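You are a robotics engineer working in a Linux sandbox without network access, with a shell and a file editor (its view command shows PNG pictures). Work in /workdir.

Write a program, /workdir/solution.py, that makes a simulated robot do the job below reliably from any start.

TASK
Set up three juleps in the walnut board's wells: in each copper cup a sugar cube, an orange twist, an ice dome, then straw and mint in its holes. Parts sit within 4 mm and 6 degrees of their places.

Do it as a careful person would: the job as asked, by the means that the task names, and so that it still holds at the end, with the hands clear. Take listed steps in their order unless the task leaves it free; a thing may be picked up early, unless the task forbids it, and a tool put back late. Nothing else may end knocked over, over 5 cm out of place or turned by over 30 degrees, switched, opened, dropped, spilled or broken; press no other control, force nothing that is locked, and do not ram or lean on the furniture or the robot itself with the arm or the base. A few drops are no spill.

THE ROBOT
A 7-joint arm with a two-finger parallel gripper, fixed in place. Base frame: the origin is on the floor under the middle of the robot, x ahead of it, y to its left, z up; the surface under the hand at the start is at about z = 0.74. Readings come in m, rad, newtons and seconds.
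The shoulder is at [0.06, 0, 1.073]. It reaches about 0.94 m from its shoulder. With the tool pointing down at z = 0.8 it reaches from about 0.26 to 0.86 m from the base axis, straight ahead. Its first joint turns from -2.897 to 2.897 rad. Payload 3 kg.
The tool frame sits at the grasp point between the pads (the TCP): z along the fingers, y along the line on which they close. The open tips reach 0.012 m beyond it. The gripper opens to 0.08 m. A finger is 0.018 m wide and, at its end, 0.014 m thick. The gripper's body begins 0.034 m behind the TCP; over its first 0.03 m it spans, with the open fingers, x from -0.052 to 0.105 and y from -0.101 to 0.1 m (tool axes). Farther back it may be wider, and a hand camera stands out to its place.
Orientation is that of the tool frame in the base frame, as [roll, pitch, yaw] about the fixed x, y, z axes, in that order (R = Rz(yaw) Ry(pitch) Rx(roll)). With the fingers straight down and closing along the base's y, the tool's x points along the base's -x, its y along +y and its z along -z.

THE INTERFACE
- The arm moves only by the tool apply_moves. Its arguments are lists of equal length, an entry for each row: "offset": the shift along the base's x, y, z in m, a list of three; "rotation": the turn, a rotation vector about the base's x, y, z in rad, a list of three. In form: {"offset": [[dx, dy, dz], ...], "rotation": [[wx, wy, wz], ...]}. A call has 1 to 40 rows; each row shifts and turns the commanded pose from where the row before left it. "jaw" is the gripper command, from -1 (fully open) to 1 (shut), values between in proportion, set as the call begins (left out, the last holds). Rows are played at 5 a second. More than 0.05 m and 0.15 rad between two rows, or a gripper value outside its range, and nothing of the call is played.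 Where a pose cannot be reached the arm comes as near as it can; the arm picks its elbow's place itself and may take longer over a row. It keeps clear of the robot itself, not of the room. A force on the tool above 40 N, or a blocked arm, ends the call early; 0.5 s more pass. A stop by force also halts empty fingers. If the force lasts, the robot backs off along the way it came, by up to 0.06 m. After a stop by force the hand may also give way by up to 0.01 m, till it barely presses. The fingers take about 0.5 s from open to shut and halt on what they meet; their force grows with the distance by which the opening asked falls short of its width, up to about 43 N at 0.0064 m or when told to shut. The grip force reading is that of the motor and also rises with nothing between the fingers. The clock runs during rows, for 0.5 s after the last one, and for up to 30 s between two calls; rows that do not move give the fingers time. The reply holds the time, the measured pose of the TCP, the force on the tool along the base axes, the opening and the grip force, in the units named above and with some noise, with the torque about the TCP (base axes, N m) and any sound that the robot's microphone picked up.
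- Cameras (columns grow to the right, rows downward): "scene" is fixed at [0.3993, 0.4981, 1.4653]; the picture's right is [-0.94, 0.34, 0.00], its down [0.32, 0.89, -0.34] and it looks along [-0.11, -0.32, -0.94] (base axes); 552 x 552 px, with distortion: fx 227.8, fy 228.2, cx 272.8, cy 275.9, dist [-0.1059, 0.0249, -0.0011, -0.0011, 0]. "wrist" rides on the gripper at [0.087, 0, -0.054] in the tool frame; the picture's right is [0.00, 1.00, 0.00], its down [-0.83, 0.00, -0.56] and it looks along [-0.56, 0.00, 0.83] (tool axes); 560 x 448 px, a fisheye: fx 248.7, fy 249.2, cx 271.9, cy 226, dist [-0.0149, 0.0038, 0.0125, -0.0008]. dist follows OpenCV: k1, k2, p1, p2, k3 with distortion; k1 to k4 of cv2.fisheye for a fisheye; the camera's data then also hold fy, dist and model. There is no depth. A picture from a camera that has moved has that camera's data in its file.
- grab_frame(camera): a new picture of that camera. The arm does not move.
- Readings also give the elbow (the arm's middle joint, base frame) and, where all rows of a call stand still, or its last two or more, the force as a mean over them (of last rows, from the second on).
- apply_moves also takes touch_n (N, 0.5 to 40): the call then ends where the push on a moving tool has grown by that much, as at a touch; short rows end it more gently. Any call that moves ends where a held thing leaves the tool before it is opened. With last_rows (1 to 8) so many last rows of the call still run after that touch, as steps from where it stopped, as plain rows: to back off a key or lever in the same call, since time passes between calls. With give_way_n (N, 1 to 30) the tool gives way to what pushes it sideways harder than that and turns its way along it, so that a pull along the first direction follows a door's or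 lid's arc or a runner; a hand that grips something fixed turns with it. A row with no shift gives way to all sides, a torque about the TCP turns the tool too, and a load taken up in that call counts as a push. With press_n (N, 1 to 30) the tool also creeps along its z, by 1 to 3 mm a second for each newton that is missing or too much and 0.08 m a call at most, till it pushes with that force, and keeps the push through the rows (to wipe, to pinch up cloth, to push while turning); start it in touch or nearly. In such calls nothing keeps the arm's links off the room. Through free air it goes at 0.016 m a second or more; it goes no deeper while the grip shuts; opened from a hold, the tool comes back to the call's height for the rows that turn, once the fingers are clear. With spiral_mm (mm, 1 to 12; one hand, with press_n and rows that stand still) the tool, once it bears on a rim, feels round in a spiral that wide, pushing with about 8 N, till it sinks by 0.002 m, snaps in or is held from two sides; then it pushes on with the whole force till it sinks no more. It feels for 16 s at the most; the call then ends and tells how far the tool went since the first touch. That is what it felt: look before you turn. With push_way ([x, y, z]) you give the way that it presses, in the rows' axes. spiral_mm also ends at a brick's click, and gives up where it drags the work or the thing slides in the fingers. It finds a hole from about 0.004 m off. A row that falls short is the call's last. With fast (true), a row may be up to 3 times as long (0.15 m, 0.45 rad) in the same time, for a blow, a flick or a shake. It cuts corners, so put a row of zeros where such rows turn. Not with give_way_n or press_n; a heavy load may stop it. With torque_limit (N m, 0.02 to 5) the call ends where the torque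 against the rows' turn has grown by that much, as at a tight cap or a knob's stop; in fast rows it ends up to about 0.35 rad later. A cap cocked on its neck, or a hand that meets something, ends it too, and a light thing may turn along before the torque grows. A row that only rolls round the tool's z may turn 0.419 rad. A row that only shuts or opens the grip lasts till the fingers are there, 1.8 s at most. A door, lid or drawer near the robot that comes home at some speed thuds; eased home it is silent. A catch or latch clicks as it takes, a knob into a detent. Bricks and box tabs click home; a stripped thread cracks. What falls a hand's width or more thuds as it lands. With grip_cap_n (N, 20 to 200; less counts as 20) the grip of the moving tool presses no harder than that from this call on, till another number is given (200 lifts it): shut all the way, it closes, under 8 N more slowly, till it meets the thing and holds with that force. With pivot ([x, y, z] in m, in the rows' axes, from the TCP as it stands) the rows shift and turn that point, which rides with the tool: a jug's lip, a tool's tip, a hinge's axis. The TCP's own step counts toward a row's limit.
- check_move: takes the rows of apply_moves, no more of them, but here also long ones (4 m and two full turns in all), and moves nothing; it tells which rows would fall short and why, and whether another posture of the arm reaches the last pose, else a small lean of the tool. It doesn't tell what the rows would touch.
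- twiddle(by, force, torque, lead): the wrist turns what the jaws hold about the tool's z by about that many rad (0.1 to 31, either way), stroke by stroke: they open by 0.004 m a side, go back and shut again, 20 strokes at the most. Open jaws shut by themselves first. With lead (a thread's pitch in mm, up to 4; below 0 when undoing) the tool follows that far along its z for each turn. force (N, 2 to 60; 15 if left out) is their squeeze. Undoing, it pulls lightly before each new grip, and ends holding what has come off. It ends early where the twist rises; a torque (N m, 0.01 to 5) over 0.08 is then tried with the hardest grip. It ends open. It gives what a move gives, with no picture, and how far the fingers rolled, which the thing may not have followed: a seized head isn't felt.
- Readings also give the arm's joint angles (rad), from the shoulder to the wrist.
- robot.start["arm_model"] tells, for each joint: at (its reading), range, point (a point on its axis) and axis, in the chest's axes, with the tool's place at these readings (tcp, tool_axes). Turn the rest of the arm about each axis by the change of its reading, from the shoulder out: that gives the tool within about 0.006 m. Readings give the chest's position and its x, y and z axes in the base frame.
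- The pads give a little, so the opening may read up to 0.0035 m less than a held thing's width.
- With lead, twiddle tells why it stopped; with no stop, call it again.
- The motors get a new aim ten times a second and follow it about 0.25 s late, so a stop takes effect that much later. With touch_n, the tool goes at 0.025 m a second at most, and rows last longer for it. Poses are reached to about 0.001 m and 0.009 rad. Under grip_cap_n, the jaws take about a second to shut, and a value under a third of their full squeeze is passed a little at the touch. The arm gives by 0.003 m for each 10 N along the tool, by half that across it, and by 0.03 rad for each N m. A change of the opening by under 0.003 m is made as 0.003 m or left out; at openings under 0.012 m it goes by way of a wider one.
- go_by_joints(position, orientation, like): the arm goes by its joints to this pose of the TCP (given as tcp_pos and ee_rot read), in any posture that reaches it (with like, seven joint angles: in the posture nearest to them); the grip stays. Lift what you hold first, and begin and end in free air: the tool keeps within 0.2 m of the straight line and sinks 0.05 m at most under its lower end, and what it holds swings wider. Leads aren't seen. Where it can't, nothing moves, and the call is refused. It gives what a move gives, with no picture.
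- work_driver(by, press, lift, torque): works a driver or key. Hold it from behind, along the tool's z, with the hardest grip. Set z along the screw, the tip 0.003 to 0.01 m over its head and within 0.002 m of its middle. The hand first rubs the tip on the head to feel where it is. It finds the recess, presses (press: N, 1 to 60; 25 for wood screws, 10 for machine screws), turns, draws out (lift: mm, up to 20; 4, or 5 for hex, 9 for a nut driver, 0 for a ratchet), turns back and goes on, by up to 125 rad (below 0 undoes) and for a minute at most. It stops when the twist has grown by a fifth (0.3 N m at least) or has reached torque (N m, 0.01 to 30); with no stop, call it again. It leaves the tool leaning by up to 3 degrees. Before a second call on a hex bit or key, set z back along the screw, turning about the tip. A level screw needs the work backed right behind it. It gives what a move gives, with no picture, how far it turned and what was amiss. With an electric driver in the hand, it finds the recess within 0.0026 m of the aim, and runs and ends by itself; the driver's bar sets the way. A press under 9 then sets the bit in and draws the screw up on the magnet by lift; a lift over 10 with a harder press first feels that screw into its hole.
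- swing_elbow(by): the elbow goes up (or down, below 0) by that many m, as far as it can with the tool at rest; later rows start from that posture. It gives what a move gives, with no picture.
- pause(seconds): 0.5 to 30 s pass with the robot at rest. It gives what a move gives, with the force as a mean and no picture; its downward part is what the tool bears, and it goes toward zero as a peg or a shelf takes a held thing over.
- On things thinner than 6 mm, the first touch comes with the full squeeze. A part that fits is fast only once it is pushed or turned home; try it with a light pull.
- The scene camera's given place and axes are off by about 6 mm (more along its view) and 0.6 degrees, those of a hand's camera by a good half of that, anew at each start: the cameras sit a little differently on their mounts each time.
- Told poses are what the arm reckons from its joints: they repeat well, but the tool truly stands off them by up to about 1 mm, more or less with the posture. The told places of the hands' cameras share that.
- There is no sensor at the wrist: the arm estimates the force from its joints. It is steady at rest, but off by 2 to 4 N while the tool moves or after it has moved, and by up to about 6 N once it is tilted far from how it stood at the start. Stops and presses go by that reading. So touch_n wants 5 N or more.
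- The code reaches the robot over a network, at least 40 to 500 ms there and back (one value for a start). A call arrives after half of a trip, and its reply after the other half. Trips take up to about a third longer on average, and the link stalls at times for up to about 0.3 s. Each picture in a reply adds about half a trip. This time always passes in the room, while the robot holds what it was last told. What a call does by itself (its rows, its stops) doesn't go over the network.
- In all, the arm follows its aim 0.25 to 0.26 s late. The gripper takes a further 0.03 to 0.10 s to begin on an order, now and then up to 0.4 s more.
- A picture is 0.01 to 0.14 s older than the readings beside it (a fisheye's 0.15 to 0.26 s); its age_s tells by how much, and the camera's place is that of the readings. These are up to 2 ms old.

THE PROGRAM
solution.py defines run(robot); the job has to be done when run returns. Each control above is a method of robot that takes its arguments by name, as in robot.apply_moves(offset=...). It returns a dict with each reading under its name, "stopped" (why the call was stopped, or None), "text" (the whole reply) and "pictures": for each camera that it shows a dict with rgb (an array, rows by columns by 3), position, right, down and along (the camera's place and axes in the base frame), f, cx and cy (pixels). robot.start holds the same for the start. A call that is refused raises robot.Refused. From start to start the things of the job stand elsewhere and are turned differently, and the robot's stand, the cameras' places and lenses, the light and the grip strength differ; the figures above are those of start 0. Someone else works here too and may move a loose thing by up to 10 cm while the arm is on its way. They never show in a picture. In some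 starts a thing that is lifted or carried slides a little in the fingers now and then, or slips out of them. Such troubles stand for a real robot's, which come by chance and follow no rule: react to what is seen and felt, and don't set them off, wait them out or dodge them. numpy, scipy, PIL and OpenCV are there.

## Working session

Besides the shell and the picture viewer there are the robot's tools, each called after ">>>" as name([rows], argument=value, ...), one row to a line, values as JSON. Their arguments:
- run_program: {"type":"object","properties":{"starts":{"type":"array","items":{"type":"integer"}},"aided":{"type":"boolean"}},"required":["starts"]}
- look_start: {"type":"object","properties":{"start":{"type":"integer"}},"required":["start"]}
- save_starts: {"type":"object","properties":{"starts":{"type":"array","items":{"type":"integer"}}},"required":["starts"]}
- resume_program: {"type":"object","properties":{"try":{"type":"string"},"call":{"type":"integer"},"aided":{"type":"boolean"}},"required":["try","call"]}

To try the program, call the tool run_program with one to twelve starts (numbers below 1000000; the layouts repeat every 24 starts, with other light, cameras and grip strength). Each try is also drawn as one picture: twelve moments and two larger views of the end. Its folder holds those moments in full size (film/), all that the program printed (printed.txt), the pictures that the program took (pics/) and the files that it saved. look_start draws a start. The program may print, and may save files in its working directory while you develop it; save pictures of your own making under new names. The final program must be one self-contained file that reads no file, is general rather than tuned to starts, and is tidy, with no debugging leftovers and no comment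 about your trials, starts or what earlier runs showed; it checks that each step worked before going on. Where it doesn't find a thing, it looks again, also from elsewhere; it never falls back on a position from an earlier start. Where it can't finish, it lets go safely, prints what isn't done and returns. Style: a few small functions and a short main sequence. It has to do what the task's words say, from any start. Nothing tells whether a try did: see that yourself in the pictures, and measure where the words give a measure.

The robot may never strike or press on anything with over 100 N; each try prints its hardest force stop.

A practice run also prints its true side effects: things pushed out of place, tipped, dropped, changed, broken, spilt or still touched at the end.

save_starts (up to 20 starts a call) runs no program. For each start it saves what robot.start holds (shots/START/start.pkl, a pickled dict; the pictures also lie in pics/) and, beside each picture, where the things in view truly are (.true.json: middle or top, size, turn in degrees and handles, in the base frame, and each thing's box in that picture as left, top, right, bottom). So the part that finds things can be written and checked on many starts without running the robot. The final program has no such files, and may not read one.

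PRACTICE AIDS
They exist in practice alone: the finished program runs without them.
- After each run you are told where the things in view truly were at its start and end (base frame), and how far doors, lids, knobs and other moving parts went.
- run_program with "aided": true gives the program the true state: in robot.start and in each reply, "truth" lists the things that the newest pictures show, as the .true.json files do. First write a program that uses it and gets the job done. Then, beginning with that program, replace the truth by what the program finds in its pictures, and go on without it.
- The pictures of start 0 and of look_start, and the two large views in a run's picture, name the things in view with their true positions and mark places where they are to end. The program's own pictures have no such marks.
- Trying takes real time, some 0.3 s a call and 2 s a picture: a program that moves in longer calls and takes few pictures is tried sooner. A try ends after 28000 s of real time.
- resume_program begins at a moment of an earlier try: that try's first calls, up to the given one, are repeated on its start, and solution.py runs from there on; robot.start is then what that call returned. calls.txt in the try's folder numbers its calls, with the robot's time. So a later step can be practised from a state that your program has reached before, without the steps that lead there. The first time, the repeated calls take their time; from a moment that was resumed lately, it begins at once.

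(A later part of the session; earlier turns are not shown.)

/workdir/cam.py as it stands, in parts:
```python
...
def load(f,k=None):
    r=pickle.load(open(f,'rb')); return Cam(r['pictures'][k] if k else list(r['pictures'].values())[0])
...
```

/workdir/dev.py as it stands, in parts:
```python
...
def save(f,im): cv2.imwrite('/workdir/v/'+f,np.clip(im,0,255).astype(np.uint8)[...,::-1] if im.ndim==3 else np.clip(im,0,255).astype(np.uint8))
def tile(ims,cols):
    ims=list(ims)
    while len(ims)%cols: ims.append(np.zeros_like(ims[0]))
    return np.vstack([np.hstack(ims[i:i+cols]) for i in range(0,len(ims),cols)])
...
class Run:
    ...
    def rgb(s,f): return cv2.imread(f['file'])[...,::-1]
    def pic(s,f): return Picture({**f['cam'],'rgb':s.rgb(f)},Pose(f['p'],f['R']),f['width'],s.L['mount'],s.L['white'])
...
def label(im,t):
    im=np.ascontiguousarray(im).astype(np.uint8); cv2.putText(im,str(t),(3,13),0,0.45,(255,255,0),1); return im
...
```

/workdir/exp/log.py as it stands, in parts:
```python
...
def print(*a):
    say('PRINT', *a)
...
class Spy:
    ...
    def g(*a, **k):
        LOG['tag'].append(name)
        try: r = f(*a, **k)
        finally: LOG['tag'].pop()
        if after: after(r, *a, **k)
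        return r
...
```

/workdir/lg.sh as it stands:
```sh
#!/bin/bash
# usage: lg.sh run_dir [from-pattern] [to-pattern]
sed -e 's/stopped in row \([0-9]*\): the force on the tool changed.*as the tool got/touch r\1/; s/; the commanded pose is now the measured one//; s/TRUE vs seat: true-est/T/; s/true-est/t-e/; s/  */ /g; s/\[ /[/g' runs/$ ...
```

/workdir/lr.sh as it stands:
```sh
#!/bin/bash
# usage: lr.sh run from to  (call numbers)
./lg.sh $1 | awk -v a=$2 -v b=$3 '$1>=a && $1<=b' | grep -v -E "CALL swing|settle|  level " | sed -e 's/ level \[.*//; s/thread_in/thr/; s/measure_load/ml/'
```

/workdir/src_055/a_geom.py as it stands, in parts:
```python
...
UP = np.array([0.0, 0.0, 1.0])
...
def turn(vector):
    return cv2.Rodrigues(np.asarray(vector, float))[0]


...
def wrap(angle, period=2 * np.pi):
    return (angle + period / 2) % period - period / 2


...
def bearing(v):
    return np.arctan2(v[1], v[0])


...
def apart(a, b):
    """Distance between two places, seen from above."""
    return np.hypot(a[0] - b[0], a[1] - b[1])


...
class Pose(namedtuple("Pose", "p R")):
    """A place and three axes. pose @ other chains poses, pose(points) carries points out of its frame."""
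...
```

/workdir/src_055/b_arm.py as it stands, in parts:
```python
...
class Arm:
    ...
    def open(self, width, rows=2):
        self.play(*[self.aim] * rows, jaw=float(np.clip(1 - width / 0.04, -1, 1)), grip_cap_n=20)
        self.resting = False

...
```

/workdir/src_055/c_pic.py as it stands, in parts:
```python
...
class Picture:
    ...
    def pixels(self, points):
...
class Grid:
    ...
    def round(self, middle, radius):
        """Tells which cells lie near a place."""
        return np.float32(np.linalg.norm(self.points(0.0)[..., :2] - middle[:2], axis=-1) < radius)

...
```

```bash
cd /workdir && cat > t144.py <<'E'
from dev import *
rows=[]
for d in sorted(glob.glob('/workdir/runs/0[45]*_start*')):
    n=os.path.basename(d)
    if not os.path.exists(d+'/log.pkl') or n<'043': continue
    try: L=pickle.load(open(d+'/log.pkl','rb'))
    except Exception: continue
    F=L['frames']
    for i,f in enumerate(F[:-3]):
        if f['tag']=='drop_in' and f['load']=='orange twist' and F[i+1]['load'] is None:
            held=Pose(f['p'],f['R'])@Pose(*f['held'])
            def near(T,name,p):
                T=[t for t in T if name in t['name'] and apart(t['centre'],p)<0.03]
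                return T[0] if T else None
            tw=near(f['truth'],'twist',held.p); cup=near(f['truth'],'cup',held.p)
            after=[g for g in F[i+1:i+6] if near(g['truth'],'twist',held.p)]
            if not(tw and cup and after): continue
            t2=near(after[-1]['truth'],'twist',held.p); cu=near(after[-1]['truth'],'cube',held.p)
            R=turn(bearing(held.R[:,0])*UP); c=np.array(cup['centre'])
            a=(np.array(tw['centre'])-c)@R*1e3; b=(np.array(t2['centre'])-c)@R*1e3; q=(np.array(cu['centre'])-c)@R*1e3 if cu else np.zeros(3)
            s=np.sign(a[1]); 
            rows.append((n,f['call'],a[:2]*s,tw['tilt'],b[:2]*s,t2['tilt'],q[:2]*s,np.degrees(np.arccos(-f['R'][2,2])),f['width']*1e3,wrap(t2['yaw']-np.degrees(bearing(held.R[:,0])),180)))
print(len(rows))
for r in sorted(rows,key=lambda r:-r[2][1]):
    print(r[0],r[1],'rel',r[2].round(1),r[3],'->',r[4].round(1),r[5],'%.0f'%r[9],'cube',r[6].round(0),'lean %.0f w %.1f'%r[7:9],'ROLL' if r[5]>20 else '')
E
python3 t144.py > o144.txt; head -45 o144.txt; grep ROLL o144.txt; tail -12 o144.txt
```

```text
113
050_start109 746 rel [ 2.8 13.2] 18 -> [-6.5 11.3] 29 35 cube [  1. -12.] lean 0 w 14.3 ROLL
049_start100 427 rel [ 0.8 11.3] 0 -> [-0.   9.2] 0 -3 cube [  1. -10.] lean 1 w 14.6 
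043_start107 1380 rel [ 3.  11.3] 0 -> [4.3 5.6] 32 -3 cube [ 2. -9.] lean 1 w 14.1 ROLL
043_start109 938 rel [ 0.1 10.6] 0 -> [-0.1  7.8] 0 -1 cube [ 0. -8.] lean 0 w 14.7 
043_start110 425 rel [ 1.  10.6] 0 -> [ 1.  10.6] 0 -0 cube [-0. -8.] lean 0 w 14.6 
043_start107 1413 rel [ 2.3 10.6] 1 -> [5.  3.4] 0 -8 cube [  2. -12.] lean 0 w 14.1 
043_start104 459 rel [ 1.  10.4] 0 -> [1.4 8.4] 0 0 cube [ -0. -10.] lean 0 w 14.4 
047_start128 860 rel [ 1.  10.4] 0 -> [ 1.  10.4] 0 -3 cube [ 1. -8.] lean 0 w 14.5 
043_start106 573 rel [-1.8 10.3] 0 -> [-3.2  7.4] 0 8 cube [-1. -9.] lean 0 w 14.4 
048_start104 1137 rel [ 0.  10.2] 2 -> [ 1.  10.4] 0 -8 cube [-3. -7.] lean 0 w 14.6 
043_start104 424 rel [ 0.1 10.2] 0 -> [0.2 9.2] 0 1 cube [-0. -8.] lean 0 w 14.6 
047_start128 938 rel [ 0.1 10.2] 30 -> [0.6 7.3] 0 -0 cube [-0. -8.] lean 11 w 12.7 
047_start142 517 rel [ 0.3 10.2] 0 -> [ 0.3 10.2] 0 -1 cube [-1. -8.] lean 0 w 14.1 
050_start104 274 rel [ 3.6 10.1] 27 -> [4.8 6.2] 60 -7 cube [-1. -9.] lean 0 w 13.1 ROLL
047_start143 702 rel [-1.7 10. ] 1 -> [-0.7 10. ] 0 3 cube [ 1. -8.] lean 1 w 14.4 
043_start106 610 rel [ 0.3 10. ] 0 -> [ 0.3 10. ] 0 -0 cube [  4. -11.] lean 0 w 14.3 
051_start119 1500 rel [-0.7 10. ] 1 -> [-0.7 10. ] 0 1 cube [0. 0.] lean 17 w 14.7 
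043_start102 559 rel [-0.7 10. ] 0 -> [-0.7 10. ] 0 1 cube [-3. -6.] lean 1 w 14.0 
043_start102 597 rel [-0.7 10. ] 23 -> [-0.8  8. ] 0 -1 cube [ -0. -11.] lean 0 w 13.1 
043_start105 1271 rel [ 0.8 10. ] 0 -> [0.8 9. ] 0 -4 cube [-3. -7.] lean 0 w 15.0 
051_start115 872 rel [-0.9 10. ] 0 -> [-0.9 10. ] 0 1 cube [-2. -9.] lean 0 w 14.3 
047_start137 760 rel [ 0. 10.] 2 -> [ 0. 10.] 0 -0 cube [-0. -7.] lean 0 w 14.3 
043_start103 634 rel [ 0.1 10. ] 0 -> [ 0.1 10. ] 0 -1 cube [-0. -8.] lean 0 w 14.6 
043_start111 782 rel [ 0.2 10. ] 0 -> [ 2.2 10. ] 0 -0 cube [ 1. -8.] lean 0 w 14.4 
055_start113 627 rel [ 1. 10.] 2 -> [1. 9.] 0 -0 cube [ 1. -9.] lean 1 w 14.6 
051_start115 701 rel [-1. 10.] 1 -> [-0.  8.] 0 11 cube [-1. -9.] lean 0 w 14.3 
043_start105 1304 rel [-0.3 10. ] 0 -> [-0.3 10. ] 0 1 cube [ 0. -8.] lean 0 w 15.0 
043_start100 899 rel [-0.6 10. ] 0 -> [-1.3  9.3] 0 -4 cube [-1. -9.] lean 0 w 14.3 
043_start109 1017 rel [-0.7 10. ] 0 -> [-0.6 11.4] 28 1 cube [4. 2.] lean 0 w 14.7 ROLL
047_start132 1089 rel [ 0.9 10. ] 11 -> [1.2 4.3] 60 -4 cube [  1. -11.] lean 0 w 14.4 ROLL
043_start110 458 rel [-1.2  9.9] 0 -> [-1.2  9.9] 0 -0 cube [-0. -8.] lean 0 w 14.6 
043_start106 650 rel [1.2 9.9] 0 -> [-0.6 11.2] 74 1 cube [ 1. -5.] lean 0 w 14.3 ROLL
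049_start110 337 rel [-1.3  9.9] 0 -> [-1.3  9.9] 0 1 cube [ 1. -9.] lean 0 w 14.6 
055_start74 575 rel [0.  9.9] 0 -> [0.  9.9] 0 -0 cube [ 1. -8.] lean 0 w 14.1 
051_start131 415 rel [0.2 9.9] 0 -> [1.6 9.9] 0 -4 cube [-1. -8.] lean 0 w 14.8 
048_start110 953 rel [0.2 9.9] 0 -> [0.2 9.9] 0 0 cube [  1. -11.] lean 0 w 14.5 
051_start131 531 rel [0.2 9.9] 0 -> [0.2 9.9] 0 0 cube [-0. -8.] lean 0 w 14.8 
051_start131 567 rel [0.2 9.9] 0 -> [0.2 9.9] 0 -0 cube [-0. -8.] lean 0 w 14.8 
055_start108 611 rel [-0.5  9.9] 0 -> [-0.5  9.9] 0 1 cube [-2. -9.] lean 0 w 14.4 
050_start137 243 rel [-2.4  9.7] 0 -> [-1.9  7.8] 0 14 cube [ 3. -8.] lean 0 w 14.3 
047_start128 827 rel [1.2 9.4] 0 -> [1.4 8.4] 0 -7 cube [  1. -10.] lean 0 w 14.4 
055_start142 615 rel [1.5 9.4] 1 -> [1.5 9.4] 0 0 cube [-1. -9.] lean 0 w 14.1 
055_start142 575 rel [1.5 9.4] 0 -> [1.5 9.4] 0 0 cube [ 1. -9.] lean 0 w 14.3 
055_start21 762 rel [1.9 9.2] 0 -> [1.9 9.2] 0 -3 cube [-1. -8.] lean 0 w 14.2 
050_start109 746 rel [ 2.8 13.2] 18 -> [-6.5 11.3] 29 35 cube [  1. -12.] lean 0 w 14.3 ROLL
043_start107 1380 rel [ 3.  11.3] 0 -> [4.3 5.6] 32 -3 cube [ 2. -9.] lean 1 w 14.1 ROLL
050_start104 274 rel [ 3.6 10.1] 27 -> [4.8 6.2] 60 -7 cube [-1. -9.] lean 0 w 13.1 ROLL
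043_start109 1017 rel [-0.7 10. ] 0 -> [-0.6 11.4] 28 1 cube [4. 2.] lean 0 w 14.7 ROLL
047_start132 1089 rel [ 0.9 10. ] 11 -> [1.2 4.3] 60 -4 cube [  1. -11.] lean 0 w 14.4 ROLL
043_start106 650 rel [1.2 9.9] 0 -> [-0.6 11.2] 74 1 cube [ 1. -5.] lean 0 w 14.3 ROLL
047_start121 665 rel [2.1 9.2] 1 -> [ 9.2 -2.1] 90 74 cube [-11.  -1.] lean 0 w 14.4 ROLL
055_start73 524 rel [0.7 9.2] 0 -> [2.1 4.9] 60 -3 cube [ -1. -12.] lean 0 w 14.7 ROLL
055_start107 383 rel [2.3 9.2] 4 -> [0.8 6.4] 60 -6 cube [  1. -10.] lean 0 w 14.4 ROLL
055_start119 1001 rel [-0.7  9. ] 11 -> [ 1.3 11. ] 43 -5 cube [-1. -8.] lean 0 w 14.4 ROLL
043_start111 851 rel [-0.8  9. ] 1 -> [-6.9  6.1] 90 63 cube [10. -0.] lean 0 w 14.4 ROLL
043_start108 568 rel [-0.4  8.5] 0 -> [-1.8  8.4] 60 6 cube [-0. -9.] lean 0 w 14.4 ROLL
043_start103 556 rel [-0.8  8. ] 0 -> [-8.9  3.2] 90 -12 cube [9. 2.] lean 0 w 14.6 ROLL
051_start118 911 rel [1.7 8.4] 0 -> [1.7 8.4] 0 -1 cube [ 2. -8.] lean 0 w 14.6 
051_start118 825 rel [0.6 8.2] 0 -> [0.8 7.2] 0 2 cube [  1. -10.] lean 0 w 14.6 
051_start114 608 rel [1.7 8.1] 0 -> [1.7 8.1] 0 0 cube [  0. -10.] lean 0 w 14.5 
055_start114 554 rel [0.6 8. ] 1 -> [0.6 9. ] 0 -0 cube [ 0. -9.] lean 0 w 14.9 
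055_start119 950 rel [-0.7  8. ] 0 -> [1.2 7. ] 0 0 cube [-1. -9.] lean 0 w 14.7 
051_start112 541 rel [0.8 8. ] 0 -> [0.8 8. ] 0 0 cube [ -0. -10.] lean 0 w 14.3 
043_start103 556 rel [-0.8  8. ] 0 -> [-8.9  3.2] 90 -12 cube [9. 2.] lean 0 w 14.6 ROLL
047_start137 726 rel [1. 8.] 0 -> [1. 8.] 0 0 cube [ 2. -9.] lean 0 w 14.6 
055_start101 470 rel [1.1 8. ] 0 -> [1.1 8. ] 0 -1 cube [ -0. -10.] lean 0 w 14.6 
055_start112 424 rel [1.8 7.8] 0 -> [2.5 6.6] 0 1 cube [ -0. -10.] lean 0 w 14.5 
055_start75 615 rel [0.6 7.8] 0 -> [0.6 7.8] 0 -0 cube [ 1. -9.] lean 0 w 14.8 
055_start75 579 rel [0.6 7.8] 0 -> [0.6 7.8] 0 -0 cube [  1. -11.] lean 0 w 14.8 
```

```bash
cd /workdir && cat > t145.py <<'E'
from dev import *
ims=[]
for n,calls in (('055_start73',(504,509,515,518,524,533)),('055_start107',(366,370,374,377,383,394)),('055_start119',(985,990,994,996,1001,1010)),('055_start74',(556,560,566,569,575,584))):
    r=Run(n)
    for c in calls:
        f=min(r.F,key=lambda f:abs(f['call']-c))
        ts=[t for t in f['truth'] if 'twist' in t['name']]
        t=min(ts,key=lambda t:np.linalg.norm(np.array(t['centre'])-f['p']))
        p=r.pic(f); cc=p.pixels(np.array(t['centre'])); d=np.linalg.norm(p.place-t['centre']); h=int(0.03/d*250)
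        im=cv2.resize(cv2.getRectSubPix(np.ascontiguousarray(p.rgb),(2*h,2*h),(float(cc[0]),float(cc[1]))),(240,240),interpolation=cv2.INTER_CUBIC)
        ims.append(label(im,'%d %s %d'%(f['call'],f['tag'][-12:],t['tilt'])))
save('a.png',tile(ims,6))
E
python3 t145.py; ./lr.sh 055_start119 959 1020 | cut -c1-150; awk '{print}' o144.txt | awk '!/ROLL/' | awk '{print $0}' | grep -v " 0 -> " | cut -c1-110
```

```text
959  see sugar cube q 0.96 t-e [-0.8 -0.5 -0.5] yaw -1 tilt 180 err [-1.3 0.6] 0.9 lens [4.4 5.6 154.1]
959  see orange twist q 0.88 t-e [-0.6 -0.5 0. ] yaw 0 tilt 0 err [1.4 -2. ] 0.0 lens [4.4 5.6 154.1]
959  FIT orange twist 0
959  plan [643.7 -166.1 751. ] 9.6 tilt 0.00
973  about [array([651.6, -166.6, 751. ])]
973  PRINT trouble: the orange twist isn't where it was
973  plan [651.6 -166.6 751. ] 8.7 tilt 0.00
980  close t-e [-1.1 -2.6 0. ] yaw 1 tilt 0
984  STOP fetch/take touch r2 [0.0, -0.1, -0.6] [0.6516, -0.1664, 0.7611]
994  held fetch off [-1.5 -0.9 -0.4] tilt 0/0 yaw -0 w 14.7 f 10.3
997  held drop_in off [-1.1 0.3 -1.7] tilt 11/0 yaw -1 w 14.4 f 10.2
1001  held drop_in off [-1.2 -0.4 -1. ] tilt 11/0 yaw -1 w 14.4 f 10.2
1011  see sugar cube q 0.91 t-e [-0.8 -1. -0.5] yaw 0 tilt 0 err [-2.3 0.8] -0.9 lens [1.9 5.9 154.4]
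1011  see orange twist q 0.79 t-e [0.3 -0.1 1. ] yaw 1 tilt 43 err [1.4 2.1] -5.3 lens [1.9 5.9 154.4]
1011  poker [755.3 6.3 749.6] inf
1011  poker [785.4 135.5 749. ] inf
1011  poker [396.1 -239.2 754.5] 1.4
113
043_start107 1413 rel [ 2.3 10.6] 1 -> [5.  3.4] 0 -8 cube [  2. -12.] lean 0 w 14.1 
048_start104 1137 rel [ 0.  10.2] 2 -> [ 1.  10.4] 0 -8 cube [-3. -7.] lean 0 w 14.6 
047_start128 938 rel [ 0.1 10.2] 30 -> [0.6 7.3] 0 -0 cube [-0. -8.] lean 11 w 12.7 
047_start143 702 rel [-1.7 10. ] 1 -> [-0.7 10. ] 0 3 cube [ 1. -8.] lean 1 w 14.4 
051_start119 1500 rel [-0.7 10. ] 1 -> [-0.7 10. ] 0 1 cube [0. 0.] lean 17 w 14.7 
043_start102 597 rel [-0.7 10. ] 23 -> [-0.8  8. ] 0 -1 cube [ -0. -11.] lean 0 w 13.1 
047_start137 760 rel [ 0. 10.] 2 -> [ 0. 10.] 0 -0 cube [-0. -7.] lean 0 w 14.3 
055_start113 627 rel [ 1. 10.] 2 -> [1. 9.] 0 -0 cube [ 1. -9.] lean 1 w 14.6 
051_start115 701 rel [-1. 10.] 1 -> [-0.  8.] 0 11 cube [-1. -9.] lean 0 w 14.3 
055_start142 615 rel [1.5 9.4] 1 -> [1.5 9.4] 0 0 cube [-1. -9.] lean 0 w 14.1 
055_start75 539 rel [1.9 9.2] 1 -> [2.  7.8] 0 0 cube [  1. -12.] lean 0 w 14.8 
043_start109 979 rel [-0.   9.2] 10 -> [-0.9  7.2] 0 3 cube [ 0. -9.] lean 0 w 14.5 
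047_start142 443 rel [0.5 9.2] 3 -> [-2.7  9.7] 0 14 cube [ 9. -7.] lean 0 w 14.1 
051_start118 861 rel [0.5 9.2] 1 -> [0.5 9.2] 0 -0 cube [ 1. -9.] lean 0 w 14.6 
055_start74 614 rel [2.1 9.2] 1 -> [1.4 8.5] 0 -3 cube [ 1. -9.] lean 0 w 14.4 
047_start121 630 rel [0.7 9.2] 1 -> [0.7 9.2] 0 -0 cube [-1. -9.] lean 1 w 14.6 
055_start114 622 rel [0.5 9. ] 1 -> [ 0.5 10. ] 0 -0 cube [ 1. -7.] lean 0 w 14.5 
055_start114 658 rel [0.6 9. ] 1 -> [0.6 9. ] 0 -0 cube [ -1. -11.] lean 0 w 14.5 
051_start113 707 rel [1. 9.] 1 -> [1. 9.] 0 0 cube [-1. -8.] lean 0 w 14.3 
051_start112 494 rel [1. 9.] 1 -> [1. 9.] 0 0 cube [ 1. -9.] lean 0 w 14.3 
047_start143 667 rel [0.3 9. ] 2 -> [0.2 8. ] 0 0 cube [ -0. -10.] lean 12 w 14.4 
050_start100 283 rel [-3.3  8.8] 1 -> [-2.5  8.2] 0 7 cube [  1. -10.] lean 0 w 14.3 
047_start132 1055 rel [1.  8.5] 1 -> [0.3 7.8] 0 -0 cube [5. 7.] lean 1 w 14.8 
055_start73 488 rel [-0.   8.5] 1 -> [0.7 7.8] 0 0 cube [  0. -10.] lean 0 w 14.3 
055_start73 447 rel [1.5 8.5] 1 -> [1.5 8.5] 0 -0 cube [  1. -11.] lean 0 w 14.3 
055_start142 654 rel [1.6 8.4] 1 -> [1.6 8.4] 0 -3 cube [-0. -9.] lean 0 w 14.3 
055_start114 554 rel [0.6 8. ] 1 -> [0.6 9. ] 0 -0 cube [ 0. -9.] lean 0 w 14.9 
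```

View /workdir/v/a.png

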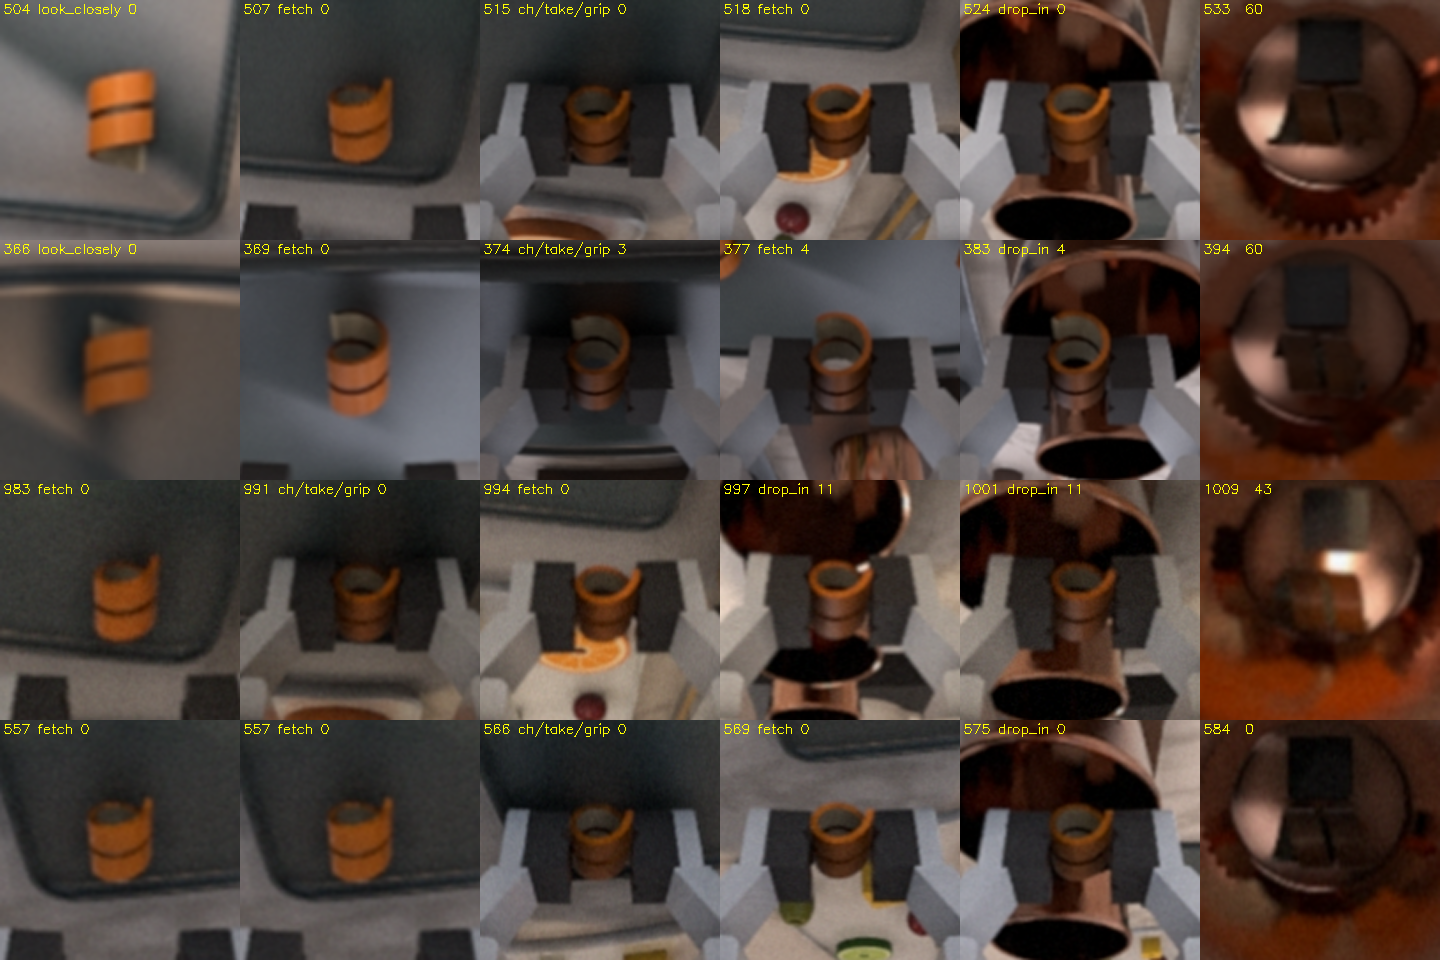

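```bash
cd /workdir && ./lr.sh 055_start75 855 945 | cut -c1-170; echo ====;  ./lr.sh 055_start107 632 670 | cut -c1-170; echo ====; ./lr.sh 055_start119 1748 1960 | cut -c1-170
```

```text
855  inspect straw 2 T [0.7 -0.9 -0.2] yaw 3 tilt 0 | seen foot [1.2 -0.1 0.3] mid [1.1 -0.1 0.3] yaw 0.7 tilt 0.0 q 0.98
855  FIT straw 1
855  plan [844.6 389.3 808.2] 1.4 tilt 0.60
855  plan [876.4 350.4 808.2] 1.0 tilt 0.60
862  close t-e [-31.4 38.4 -0.2] yaw -6 tilt 0
898  pinch True 0.007 1.7
903  held fetch off [24.9 49.6 43.1] tilt 0/1 yaw -6 w 7.0 f 1.2
907  CALL go_by_joints time_s: 1247.5 tcp_pos: [0.3257, 0.5103, 1.0904] ee_rot: [3.14, 0.606, 2.602] contact_force: [-0.2,
907  UNWIND
909  held thr/ml off [-284.3 -159.4 139.9] tilt 0/0 yaw 3 w 7.0 f 1.1
909  fit_held q 1.00 moved [-3.3 -0.3 2.2] t-e [187. -296.2 44.1] yaw 3 tilt 0
913  held thr off [-40.9 -21.6 99.7] tilt 0/0 yaw 3 w 7.0 f 1.2
917  held thr/feel_in off [-73. -23.3 46.9] tilt 0/0 yaw 3 w 6.7 f 0.7
929  inspect straw 1 T [62.2 -63.9 -0.2] yaw 3 tilt 0 | seen None
938  about [array([844.6, 389.3, 808.2])]
938  PRINT trouble: the straw didn't arrive in its place
938  plan [844.6 389.3 808.2] 0.8 tilt 0.60
945  close t-e [0.2 -0.1 -0.2] yaw -6 tilt 0
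====
637  inspect ice dome 1 T [-0.6 0.2 0. ] yaw 0 tilt 0 | seen foot [-1.3 0.3 -0.1] mid [-1.3 0.3 -0.1] yaw -0.2 tilt 0.0 q 1.00
637  FIT ice dome 0
637  plan [518.1 585.4 783.6] 0.9 tilt 0.15
644  close t-e [-64.1 -96.5 53. ] yaw 1 tilt 0
658  held fetch off [-66.8 97.1 -13. ] tilt 0/0 yaw 1 w 55.9 f 19.3
659  STOP set_dome stopped in row 5: the held thing left the tool [-0.8, -0.2, -1.2] [0.4858, 0.5895, 0.9453]
659  PRINT trouble: the ice dome slipped from the fingers
668  about []
====
1748  inspect ice dome 0 T [0.2 -1.7 0. ] yaw 0 tilt 0 | seen foot [-1.4 1.3 -0.2] mid [-1.4 1.3 -0.2] yaw 0.2 tilt 0.0 q 1.00
1748  FIT straw 2
1748  plan [765.1 -116.3 808.2] 0.8 tilt 0.60
1748  plan [765.3 -166.2 808.2] 1.2 tilt 0.60
1748  plan [765.7 -216.3 808.2] 0.8 tilt 0.60
1758  close t-e [-0.7 -1.5 -0.2] yaw 1 tilt 0
1855  pinch False 0.0138 0.1
1857  PRINT trouble: the fingers missed the straw
1857  plan [765.7 -115.5 808.2] 0.8 tilt 0.60
1857  plan [765.3 -166.2 808.2] 1.2 tilt 0.60
1857  plan [765.7 -216.3 808.2] 0.8 tilt 0.60
1864  close t-e [-1. 49.5 -0.2] yaw 1 tilt 0
1914  pinch True 0.007 1.4
1919  held fetch off [-0.5 36.7 60.1] tilt 0/0 yaw 1 w 6.7 f 1.2
1921  held thr/ml off [312.3 -5.7 -176.9] tilt 0/0 yaw -1 w 6.7 f 0.7
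1921  fit_held q 0.98 moved [-2.1 0.4 1.4] t-e [358.5 13.5 -29.3] yaw -1 tilt 0
1925  held thr off [437.6 168.4 -121.9] tilt 0/0 yaw -1 w 6.7 f 0.6
1930  held thr/feel_in off [405.3 167.4 -175.1] tilt 0/0 yaw -1 w 6.7 f 0.6
1942  CALL go_by_joints time_s: 3063.6 tcp_pos: [0.524, 0.0721, 1.0903] ee_rot: [-3.138, 0.298, -0.757] contact_force: [-0.2
1942  UNWIND
1946  inspect straw 2 T [437.7 -159.2 -73.2] yaw -2 tilt 0 | seen None
1955  about [array([765.7, -115.5, 808.2]), array([765.3, -166.2, 808.2])]
1955  PRINT trouble: the straw didn't arrive in its place
1955  plan [765.7 -115.5 808.2] 0.8 tilt 0.60
1955  plan [765.3 -166.2 808.2] 0.8 tilt 0.60
```

```bash
cd /workdir && ./lr.sh 055_start119 2080 2310 | cut -c1-170; echo; ./lr.sh 055_start119 2540 2720 | grep -v choose | cut -c1-170
```

```text
2081  close t-e [-0.5 -0.4 -0.2] yaw 1 tilt 0
2193  pinch True 0.0067 2.0
2198  held fetch off [0.9 -1.1 3.7] tilt 0/0 yaw 3 w 6.7 f 1.8
2200  held thr/ml off [0.5 -0.1 5.5] tilt 0/0 yaw 3 w 6.7 f 1.5
2200  fit_held q 1.00 moved [3. 0.2 -0.6] t-e [-2.1 0.5 -5.5] yaw 3 tilt 0
2204  held thr off [0.6 -0.6 6.8] tilt 1/0 yaw 3 w 6.7 f 1.7
2207  STOP thr/feel_in touch r2 [-0.3, 0.5, 0.6] [0.4173, 0.0444, 0.9378]
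2209  held thr/feel_in off [-0.3 -0.3 2.9] tilt 1/0 yaw 3 w 6.7 f 1.5
2210  CAUGHT
2212  held thr/ml off [9.4 -0.2 33.3] tilt 3/0 yaw 2 w 6.7 f 1.8
2212  fit_held q 0.00 moved [10.3 -0.1 -3. ] t-e [-0.6 -0.2 -34.7] yaw 2 tilt 3
2214  held thr/ml off [9.2 -0.7 33.1] tilt 3/0 yaw 2 w 6.7 f 2.2
2214  fit_held q 0.00 moved [10. -0.4 -2.9] t-e [-0.9 0.3 -34.5] yaw 2 tilt 3
2216  held thr/ml off [9.3 -0.5 32.8] tilt 3/0 yaw 2 w 6.7 f 2.1
2216  fit_held q 0.00 moved [10.2 -0.4 -3. ] t-e [-0.6 -0.1 -34.2] yaw 2 tilt 3
2218  held thr/ml off [9.1 0.1 32.2] tilt 3/0 yaw 2 w 6.7 f 1.6
2218  fit_held q 0.00 moved [10.3 -0.2 -3. ] t-e [-0.7 -0.5 -33.6] yaw 2 tilt 3
2218  PRINT trouble: the straw doesn't hang as it should
2223  held recover/put_back/thr/ml off [5. -1.3 15.7] tilt 5/0 yaw 3 w 6.7 f 1.5
2223  fit_held q 0.00 moved [10. -0.7 -2.9] t-e [0.8 -1.1 -16.6] yaw 3 tilt 5
2225  held recover/put_back/thr/ml off [-4.2 -0.9 12.2] tilt 11/0 yaw -7 w 7.0 f 1.6
2225  fit_held q 0.97 moved [-9.7 -0.7 1.5] t-e [3.8 -2.7 -11.2] yaw -7 tilt 11
2237  CALL go_by_joints time_s: 3508.8 tcp_pos: [0.5117, -0.1299, 1.0896] ee_rot: [-2.991, -0.124, -2.116] contact_force: [-
2237  UNWIND
2241  about []
2303  PRINT trouble: no straw can be found
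2303  FIT straw 0

2543  held fetch off [0.8 0.8 -1. ] tilt 84/83 yaw 2 w 29.8 f 11.5 level
2545  held thr/ml off [1.8 0.1 -1.4] tilt 1/0 yaw 5 w 29.8 f 11.8
2545  fit_held q 1.00 moved [0.3 0. -1. ] t-e [1. -1. -1.4] yaw 5 tilt 1
2549  held thr off [1.3 0.6 -0.8] tilt 0/0 yaw 5 w 29.8 f 11.9
2561  held thr/feel_in off [1.6 0. -1.2] tilt 0/0 yaw 5 w 29.8 f 12.1
2575  inspect mint stalk 2 T [-1.3 2.1 -0.2] yaw 4 tilt 4 | seen foot [-0.9 2.3 -0.5] mid [1.3 -2.1 -0.6] yaw -1.6 tilt 4.5 q 1.00
2575  FIT mint stalk 1
2575  plan [755.3 6.3 749.6] inf
2575  plan [785.4 135.5 749. ] 3.7 tilt 0.75
2581  CALL go_by_joints time_s: 3963.7 tcp_pos: [0.5137, 0.1222, 1.0898] ee_rot: [-3.14, -0.153, -0.259] contact_force: [-0.
2581  UNWIND
2585  close t-e [-0.2 -1.3 -0.7] yaw -0 tilt 83
2599  held lay_out/fetch off [-1.8 -3. 0.7] tilt 83/83 yaw 3 w 27.5 f 12.8 level
2610  laid out
2610  plan [755.3 6.3 749.6] inf
2610  plan [396.5 -222.9 747.9] 0.7 tilt 0.75
2619  close t-e [-1.2 0.7 -0.3] yaw -0 tilt 83
2633  held fetch off [0.8 -0.9 0.1] tilt 83/83 yaw 2 w 30.1 f 11.6 level
2638  held thr/ml off [2.4 0.5 0.2] tilt 0/0 yaw 1 w 30.1 f 11.9
2638  fit_held q 0.96 moved [-1.7 -0.9 1.5] t-e [2.2 -0.2 -1.8] yaw 1 tilt 0
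2642  held thr off [2.5 -0.3 0.2] tilt 1/0 yaw 1 w 30.1 f 11.7
2645  held thr/feel_in off [2.1 -0.1 -0.5] tilt 1/0 yaw 1 w 30.1 f 11.6
2652  CALL go_by_joints time_s: 4081.7 tcp_pos: [0.5268, 0.0552, 1.09] ee_rot: [3.141, 0.299, 2.389] contact_force: [-1.7, 1
2652  UNWIND
2659  CALL go_by_joints time_s: 4097.9 tcp_pos: [0.5268, 0.0541, 1.0896] ee_rot: [3.138, 0.298, -0.758] contact_force: [0.2,
2659  UNWIND
2663  inspect mint stalk 1 T [-89.3 -0.5 -0.2] yaw 4 tilt 4 | seen None
2670  about [array([755.3, 6.3, 749.6])]
2670  PRINT trouble: the mint stalk didn't arrive in its place
2670  plan [755.3 6.3 749.6] inf
2677  close t-e [-402.3 36.7 131.2] yaw 2 tilt 4
2691  held lay_out/fetch off [378.3 8. -163.2] tilt 4/83 yaw 2 w 27.2 f 12.0 level
2693  STOP lay_out/set_down stopped in row 1: the force on the tool passed its limit at 61 N (the readings are from after the stop) [-0.7, 1.3, 0.3] [0.4188, -0.1999, 0.8
2693  PRINT trouble: the arm met something on its way
2698  plan [755.4 9.4 750.4] inf
2705  close t-e [-403.6 34.6 130.5] yaw -1 tilt 4
2719  held lay_out/fetch off [352.4 -110. -184.9] tilt 4/83 yaw -2 w 26.9 f 8.6 level
```

```bash
cd /workdir && cat > t146.py <<'E'
from dev import *
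ims=[]
for n,a,b,k in (('055_start75',900,925,6),('055_start119',1916,1940,6),('055_start119',2195,2213,6)):
    r=Run(n)
    fs=[f for f in r.F if a<=f['call']<=b][:k]
    for f in fs:
        ims.append(label(cv2.resize(r.rgb(f)[:, 56:504],(280,280),interpolation=cv2.INTER_AREA),'%d %s'%(f['call'],f['tag'][-14:])))
    while len(ims)%6: ims.append(ims[-1]*0)
save('a.png',tile(ims,6))
r=Run('055_start75')
for i in range(897,924):
    c=r.L['calls'][i]
    if c['tcp_pos']: print(i,c['tag'],c['tcp_pos'],c['contact_force'],c['grip_width'],c['finger_force'],c['stopped'],c['sound'])
r=Run('055_start119')
for i in range(1912,1935):
    c=r.L['calls'][i]
    if c['tcp_pos']: print(i,c['tag'],c['tcp_pos'],c['contact_force'],c['grip_width'],c['finger_force'],c['stopped'],c['sound'])
E
python3 t146.py
```

```text
897 fetch/take/grip/pinch_lightly [0.8719, 0.348, 0.8631] [-0.5, -0.6, 0.7] 0.007 1.7 None None
898 fetch/take/grip/frame [0.8718, 0.348, 0.8631] [-0.5, -0.5, 0.7] 0.007 1.3 None None
900 fetch [0.8719, 0.3479, 0.9128] [-0.6, -0.4, -0.9] 0.007 1.3 None None
901 fetch/frame [0.872, 0.3479, 0.9128] [-0.5, -0.7, -0.6] 0.007 1.2 None None
903 thread_in/measure_load [0.4005, 0.6555, 0.8928] [-1.2, -0.6, 0.5] 0.007 1.4 None None
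904 thread_in/measure_load [0.4027, 0.6567, 0.8919] [-1.6, 0.4, 0.5] 0.007 0.9 None None
905 thread_in/measure_load/unwind [0.3259, 0.5095, 1.0902] [0.3, -0.5, -0.6] 0.007 0.7 None None
906 thread_in/measure_load/unwind [0.3257, 0.5103, 1.0904] [-0.2, 0.7, 0.4] 0.007 1.7 None None
907 thread_in/measure_load [0.4016, 0.656, 0.8918] [-0.1, 0.1, 1.1] 0.007 1.1 None None
909 thread_in [0.5266, 0.4235, 1.0104] [-0.4, 0.4, -0.4] 0.007 1.2 None None
910 thread_in [0.5261, 0.4226, 0.9984] [-0.2, -0.7, 0.5] 0.007 0.8 None None
911 thread_in/frame [0.526, 0.4228, 0.9984] [-0.3, -0.8, 0.6] 0.007 1.2 None None
913 thread_in/feel_in/settle [0.5277, 0.4233, 0.9985] [-0.4, 0.0, 0.9] 0.007 1.5 None None
914 thread_in/feel_in [0.5278, 0.4238, 0.9365] [-0.4, 0.7, 1.7] 0.0067 0.8 None None
915 thread_in/feel_in/frame [0.5278, 0.4237, 0.9366] [-0.5, 0.5, 1.2] 0.0067 0.7 None None
917  [0.5278, 0.4237, 0.9366] [-0.5, 0.6, 1.3] 0.0118 0.1 None None
918  [0.509, 0.4345, 0.9705] [0.0, -0.3, 0.1] 0.0118 0.2 None None
919 inspect [0.5091, 0.4347, 0.9703] [0.1, -0.3, 0.0] 0.0596 0.1 None None
920 inspect [0.49, 0.4308, 0.989] [0.4, 0.7, 0.4] 0.0596 0.0 None None
921 inspect [0.4899, 0.4308, 0.989] [0.2, 0.7, 0.4] 0.0596 0.1 None None
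923 inspect [0.5281, 0.4206, 0.9894] [0.1, -1.3, 0.3] 0.0596 0.1 None None
1912 fetch/take/grip/pinch_lightly [0.7649, -0.2183, 0.8664] [-1.3, 1.2, -1.4] 0.007 1.3 None None
1913 fetch/take/grip/pinch_lightly [0.7651, -0.2183, 0.8628] [-1.2, 0.8, 1.2] 0.007 1.4 None None
1914 fetch/take/grip/frame [0.765, -0.2184, 0.8626] [-1.0, 0.8, 1.3] 0.007 1.4 None None
1916 fetch [0.7647, -0.2184, 0.9119] [-0.8, 1.8, -1.3] 0.0067 1.1 None None
1917 fetch/frame [0.7649, -0.2183, 0.9119] [-0.8, 1.7, -1.0] 0.0067 1.2 None None
1919 thread_in/measure_load [0.4105, -0.1305, 0.8916] [-1.5, 0.4, 2.5] 0.0067 0.7 None None
1921 thread_in [0.3306, 0.0422, 1.0094] [-0.9, 0.2, 1.1] 0.0067 1.2 None None
1922 thread_in [0.3305, 0.0422, 0.9973] [-0.8, 0.9, 2.1] 0.0067 1.8 None None
1923 thread_in/frame [0.3306, 0.0422, 0.9976] [-0.8, 0.9, 2.0] 0.0067 0.6 None None
1925 thread_in/feel_in/settle [0.3295, 0.0428, 0.9973] [-0.1, 0.6, 1.4] 0.0067 0.8 None None
1926 thread_in/feel_in/settle [0.3291, 0.0417, 0.9975] [-0.1, 1.1, 1.1] 0.0067 0.9 None None
1927 thread_in/feel_in [0.3291, 0.0415, 0.9355] [-0.6, 0.2, 3.0] 0.007 0.8 None None
1928 thread_in/feel_in/frame [0.329, 0.0416, 0.9354] [-0.5, 0.1, 2.4] 0.0067 0.6 None None
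1930  [0.329, 0.0415, 0.9354] [-0.4, 0.1, 2.1] 0.0118 0.1 None None
1931  [0.3512, 0.0416, 0.9689] [-0.2, 0.7, -1.0] 0.0118 0.1 None None
1932 inspect [0.3511, 0.0416, 0.9689] [-0.3, 0.7, -0.8] 0.0598 0.1 None None
1933 inspect [0.3215, 0.0385, 0.9807] [0.5, 2.4, 0.8] 0.0598 0.0 None None
1934 inspect [0.3194, 0.0385, 0.9797] [0.4, 2.0, 0.7] 0.0598 0.1 None None
```

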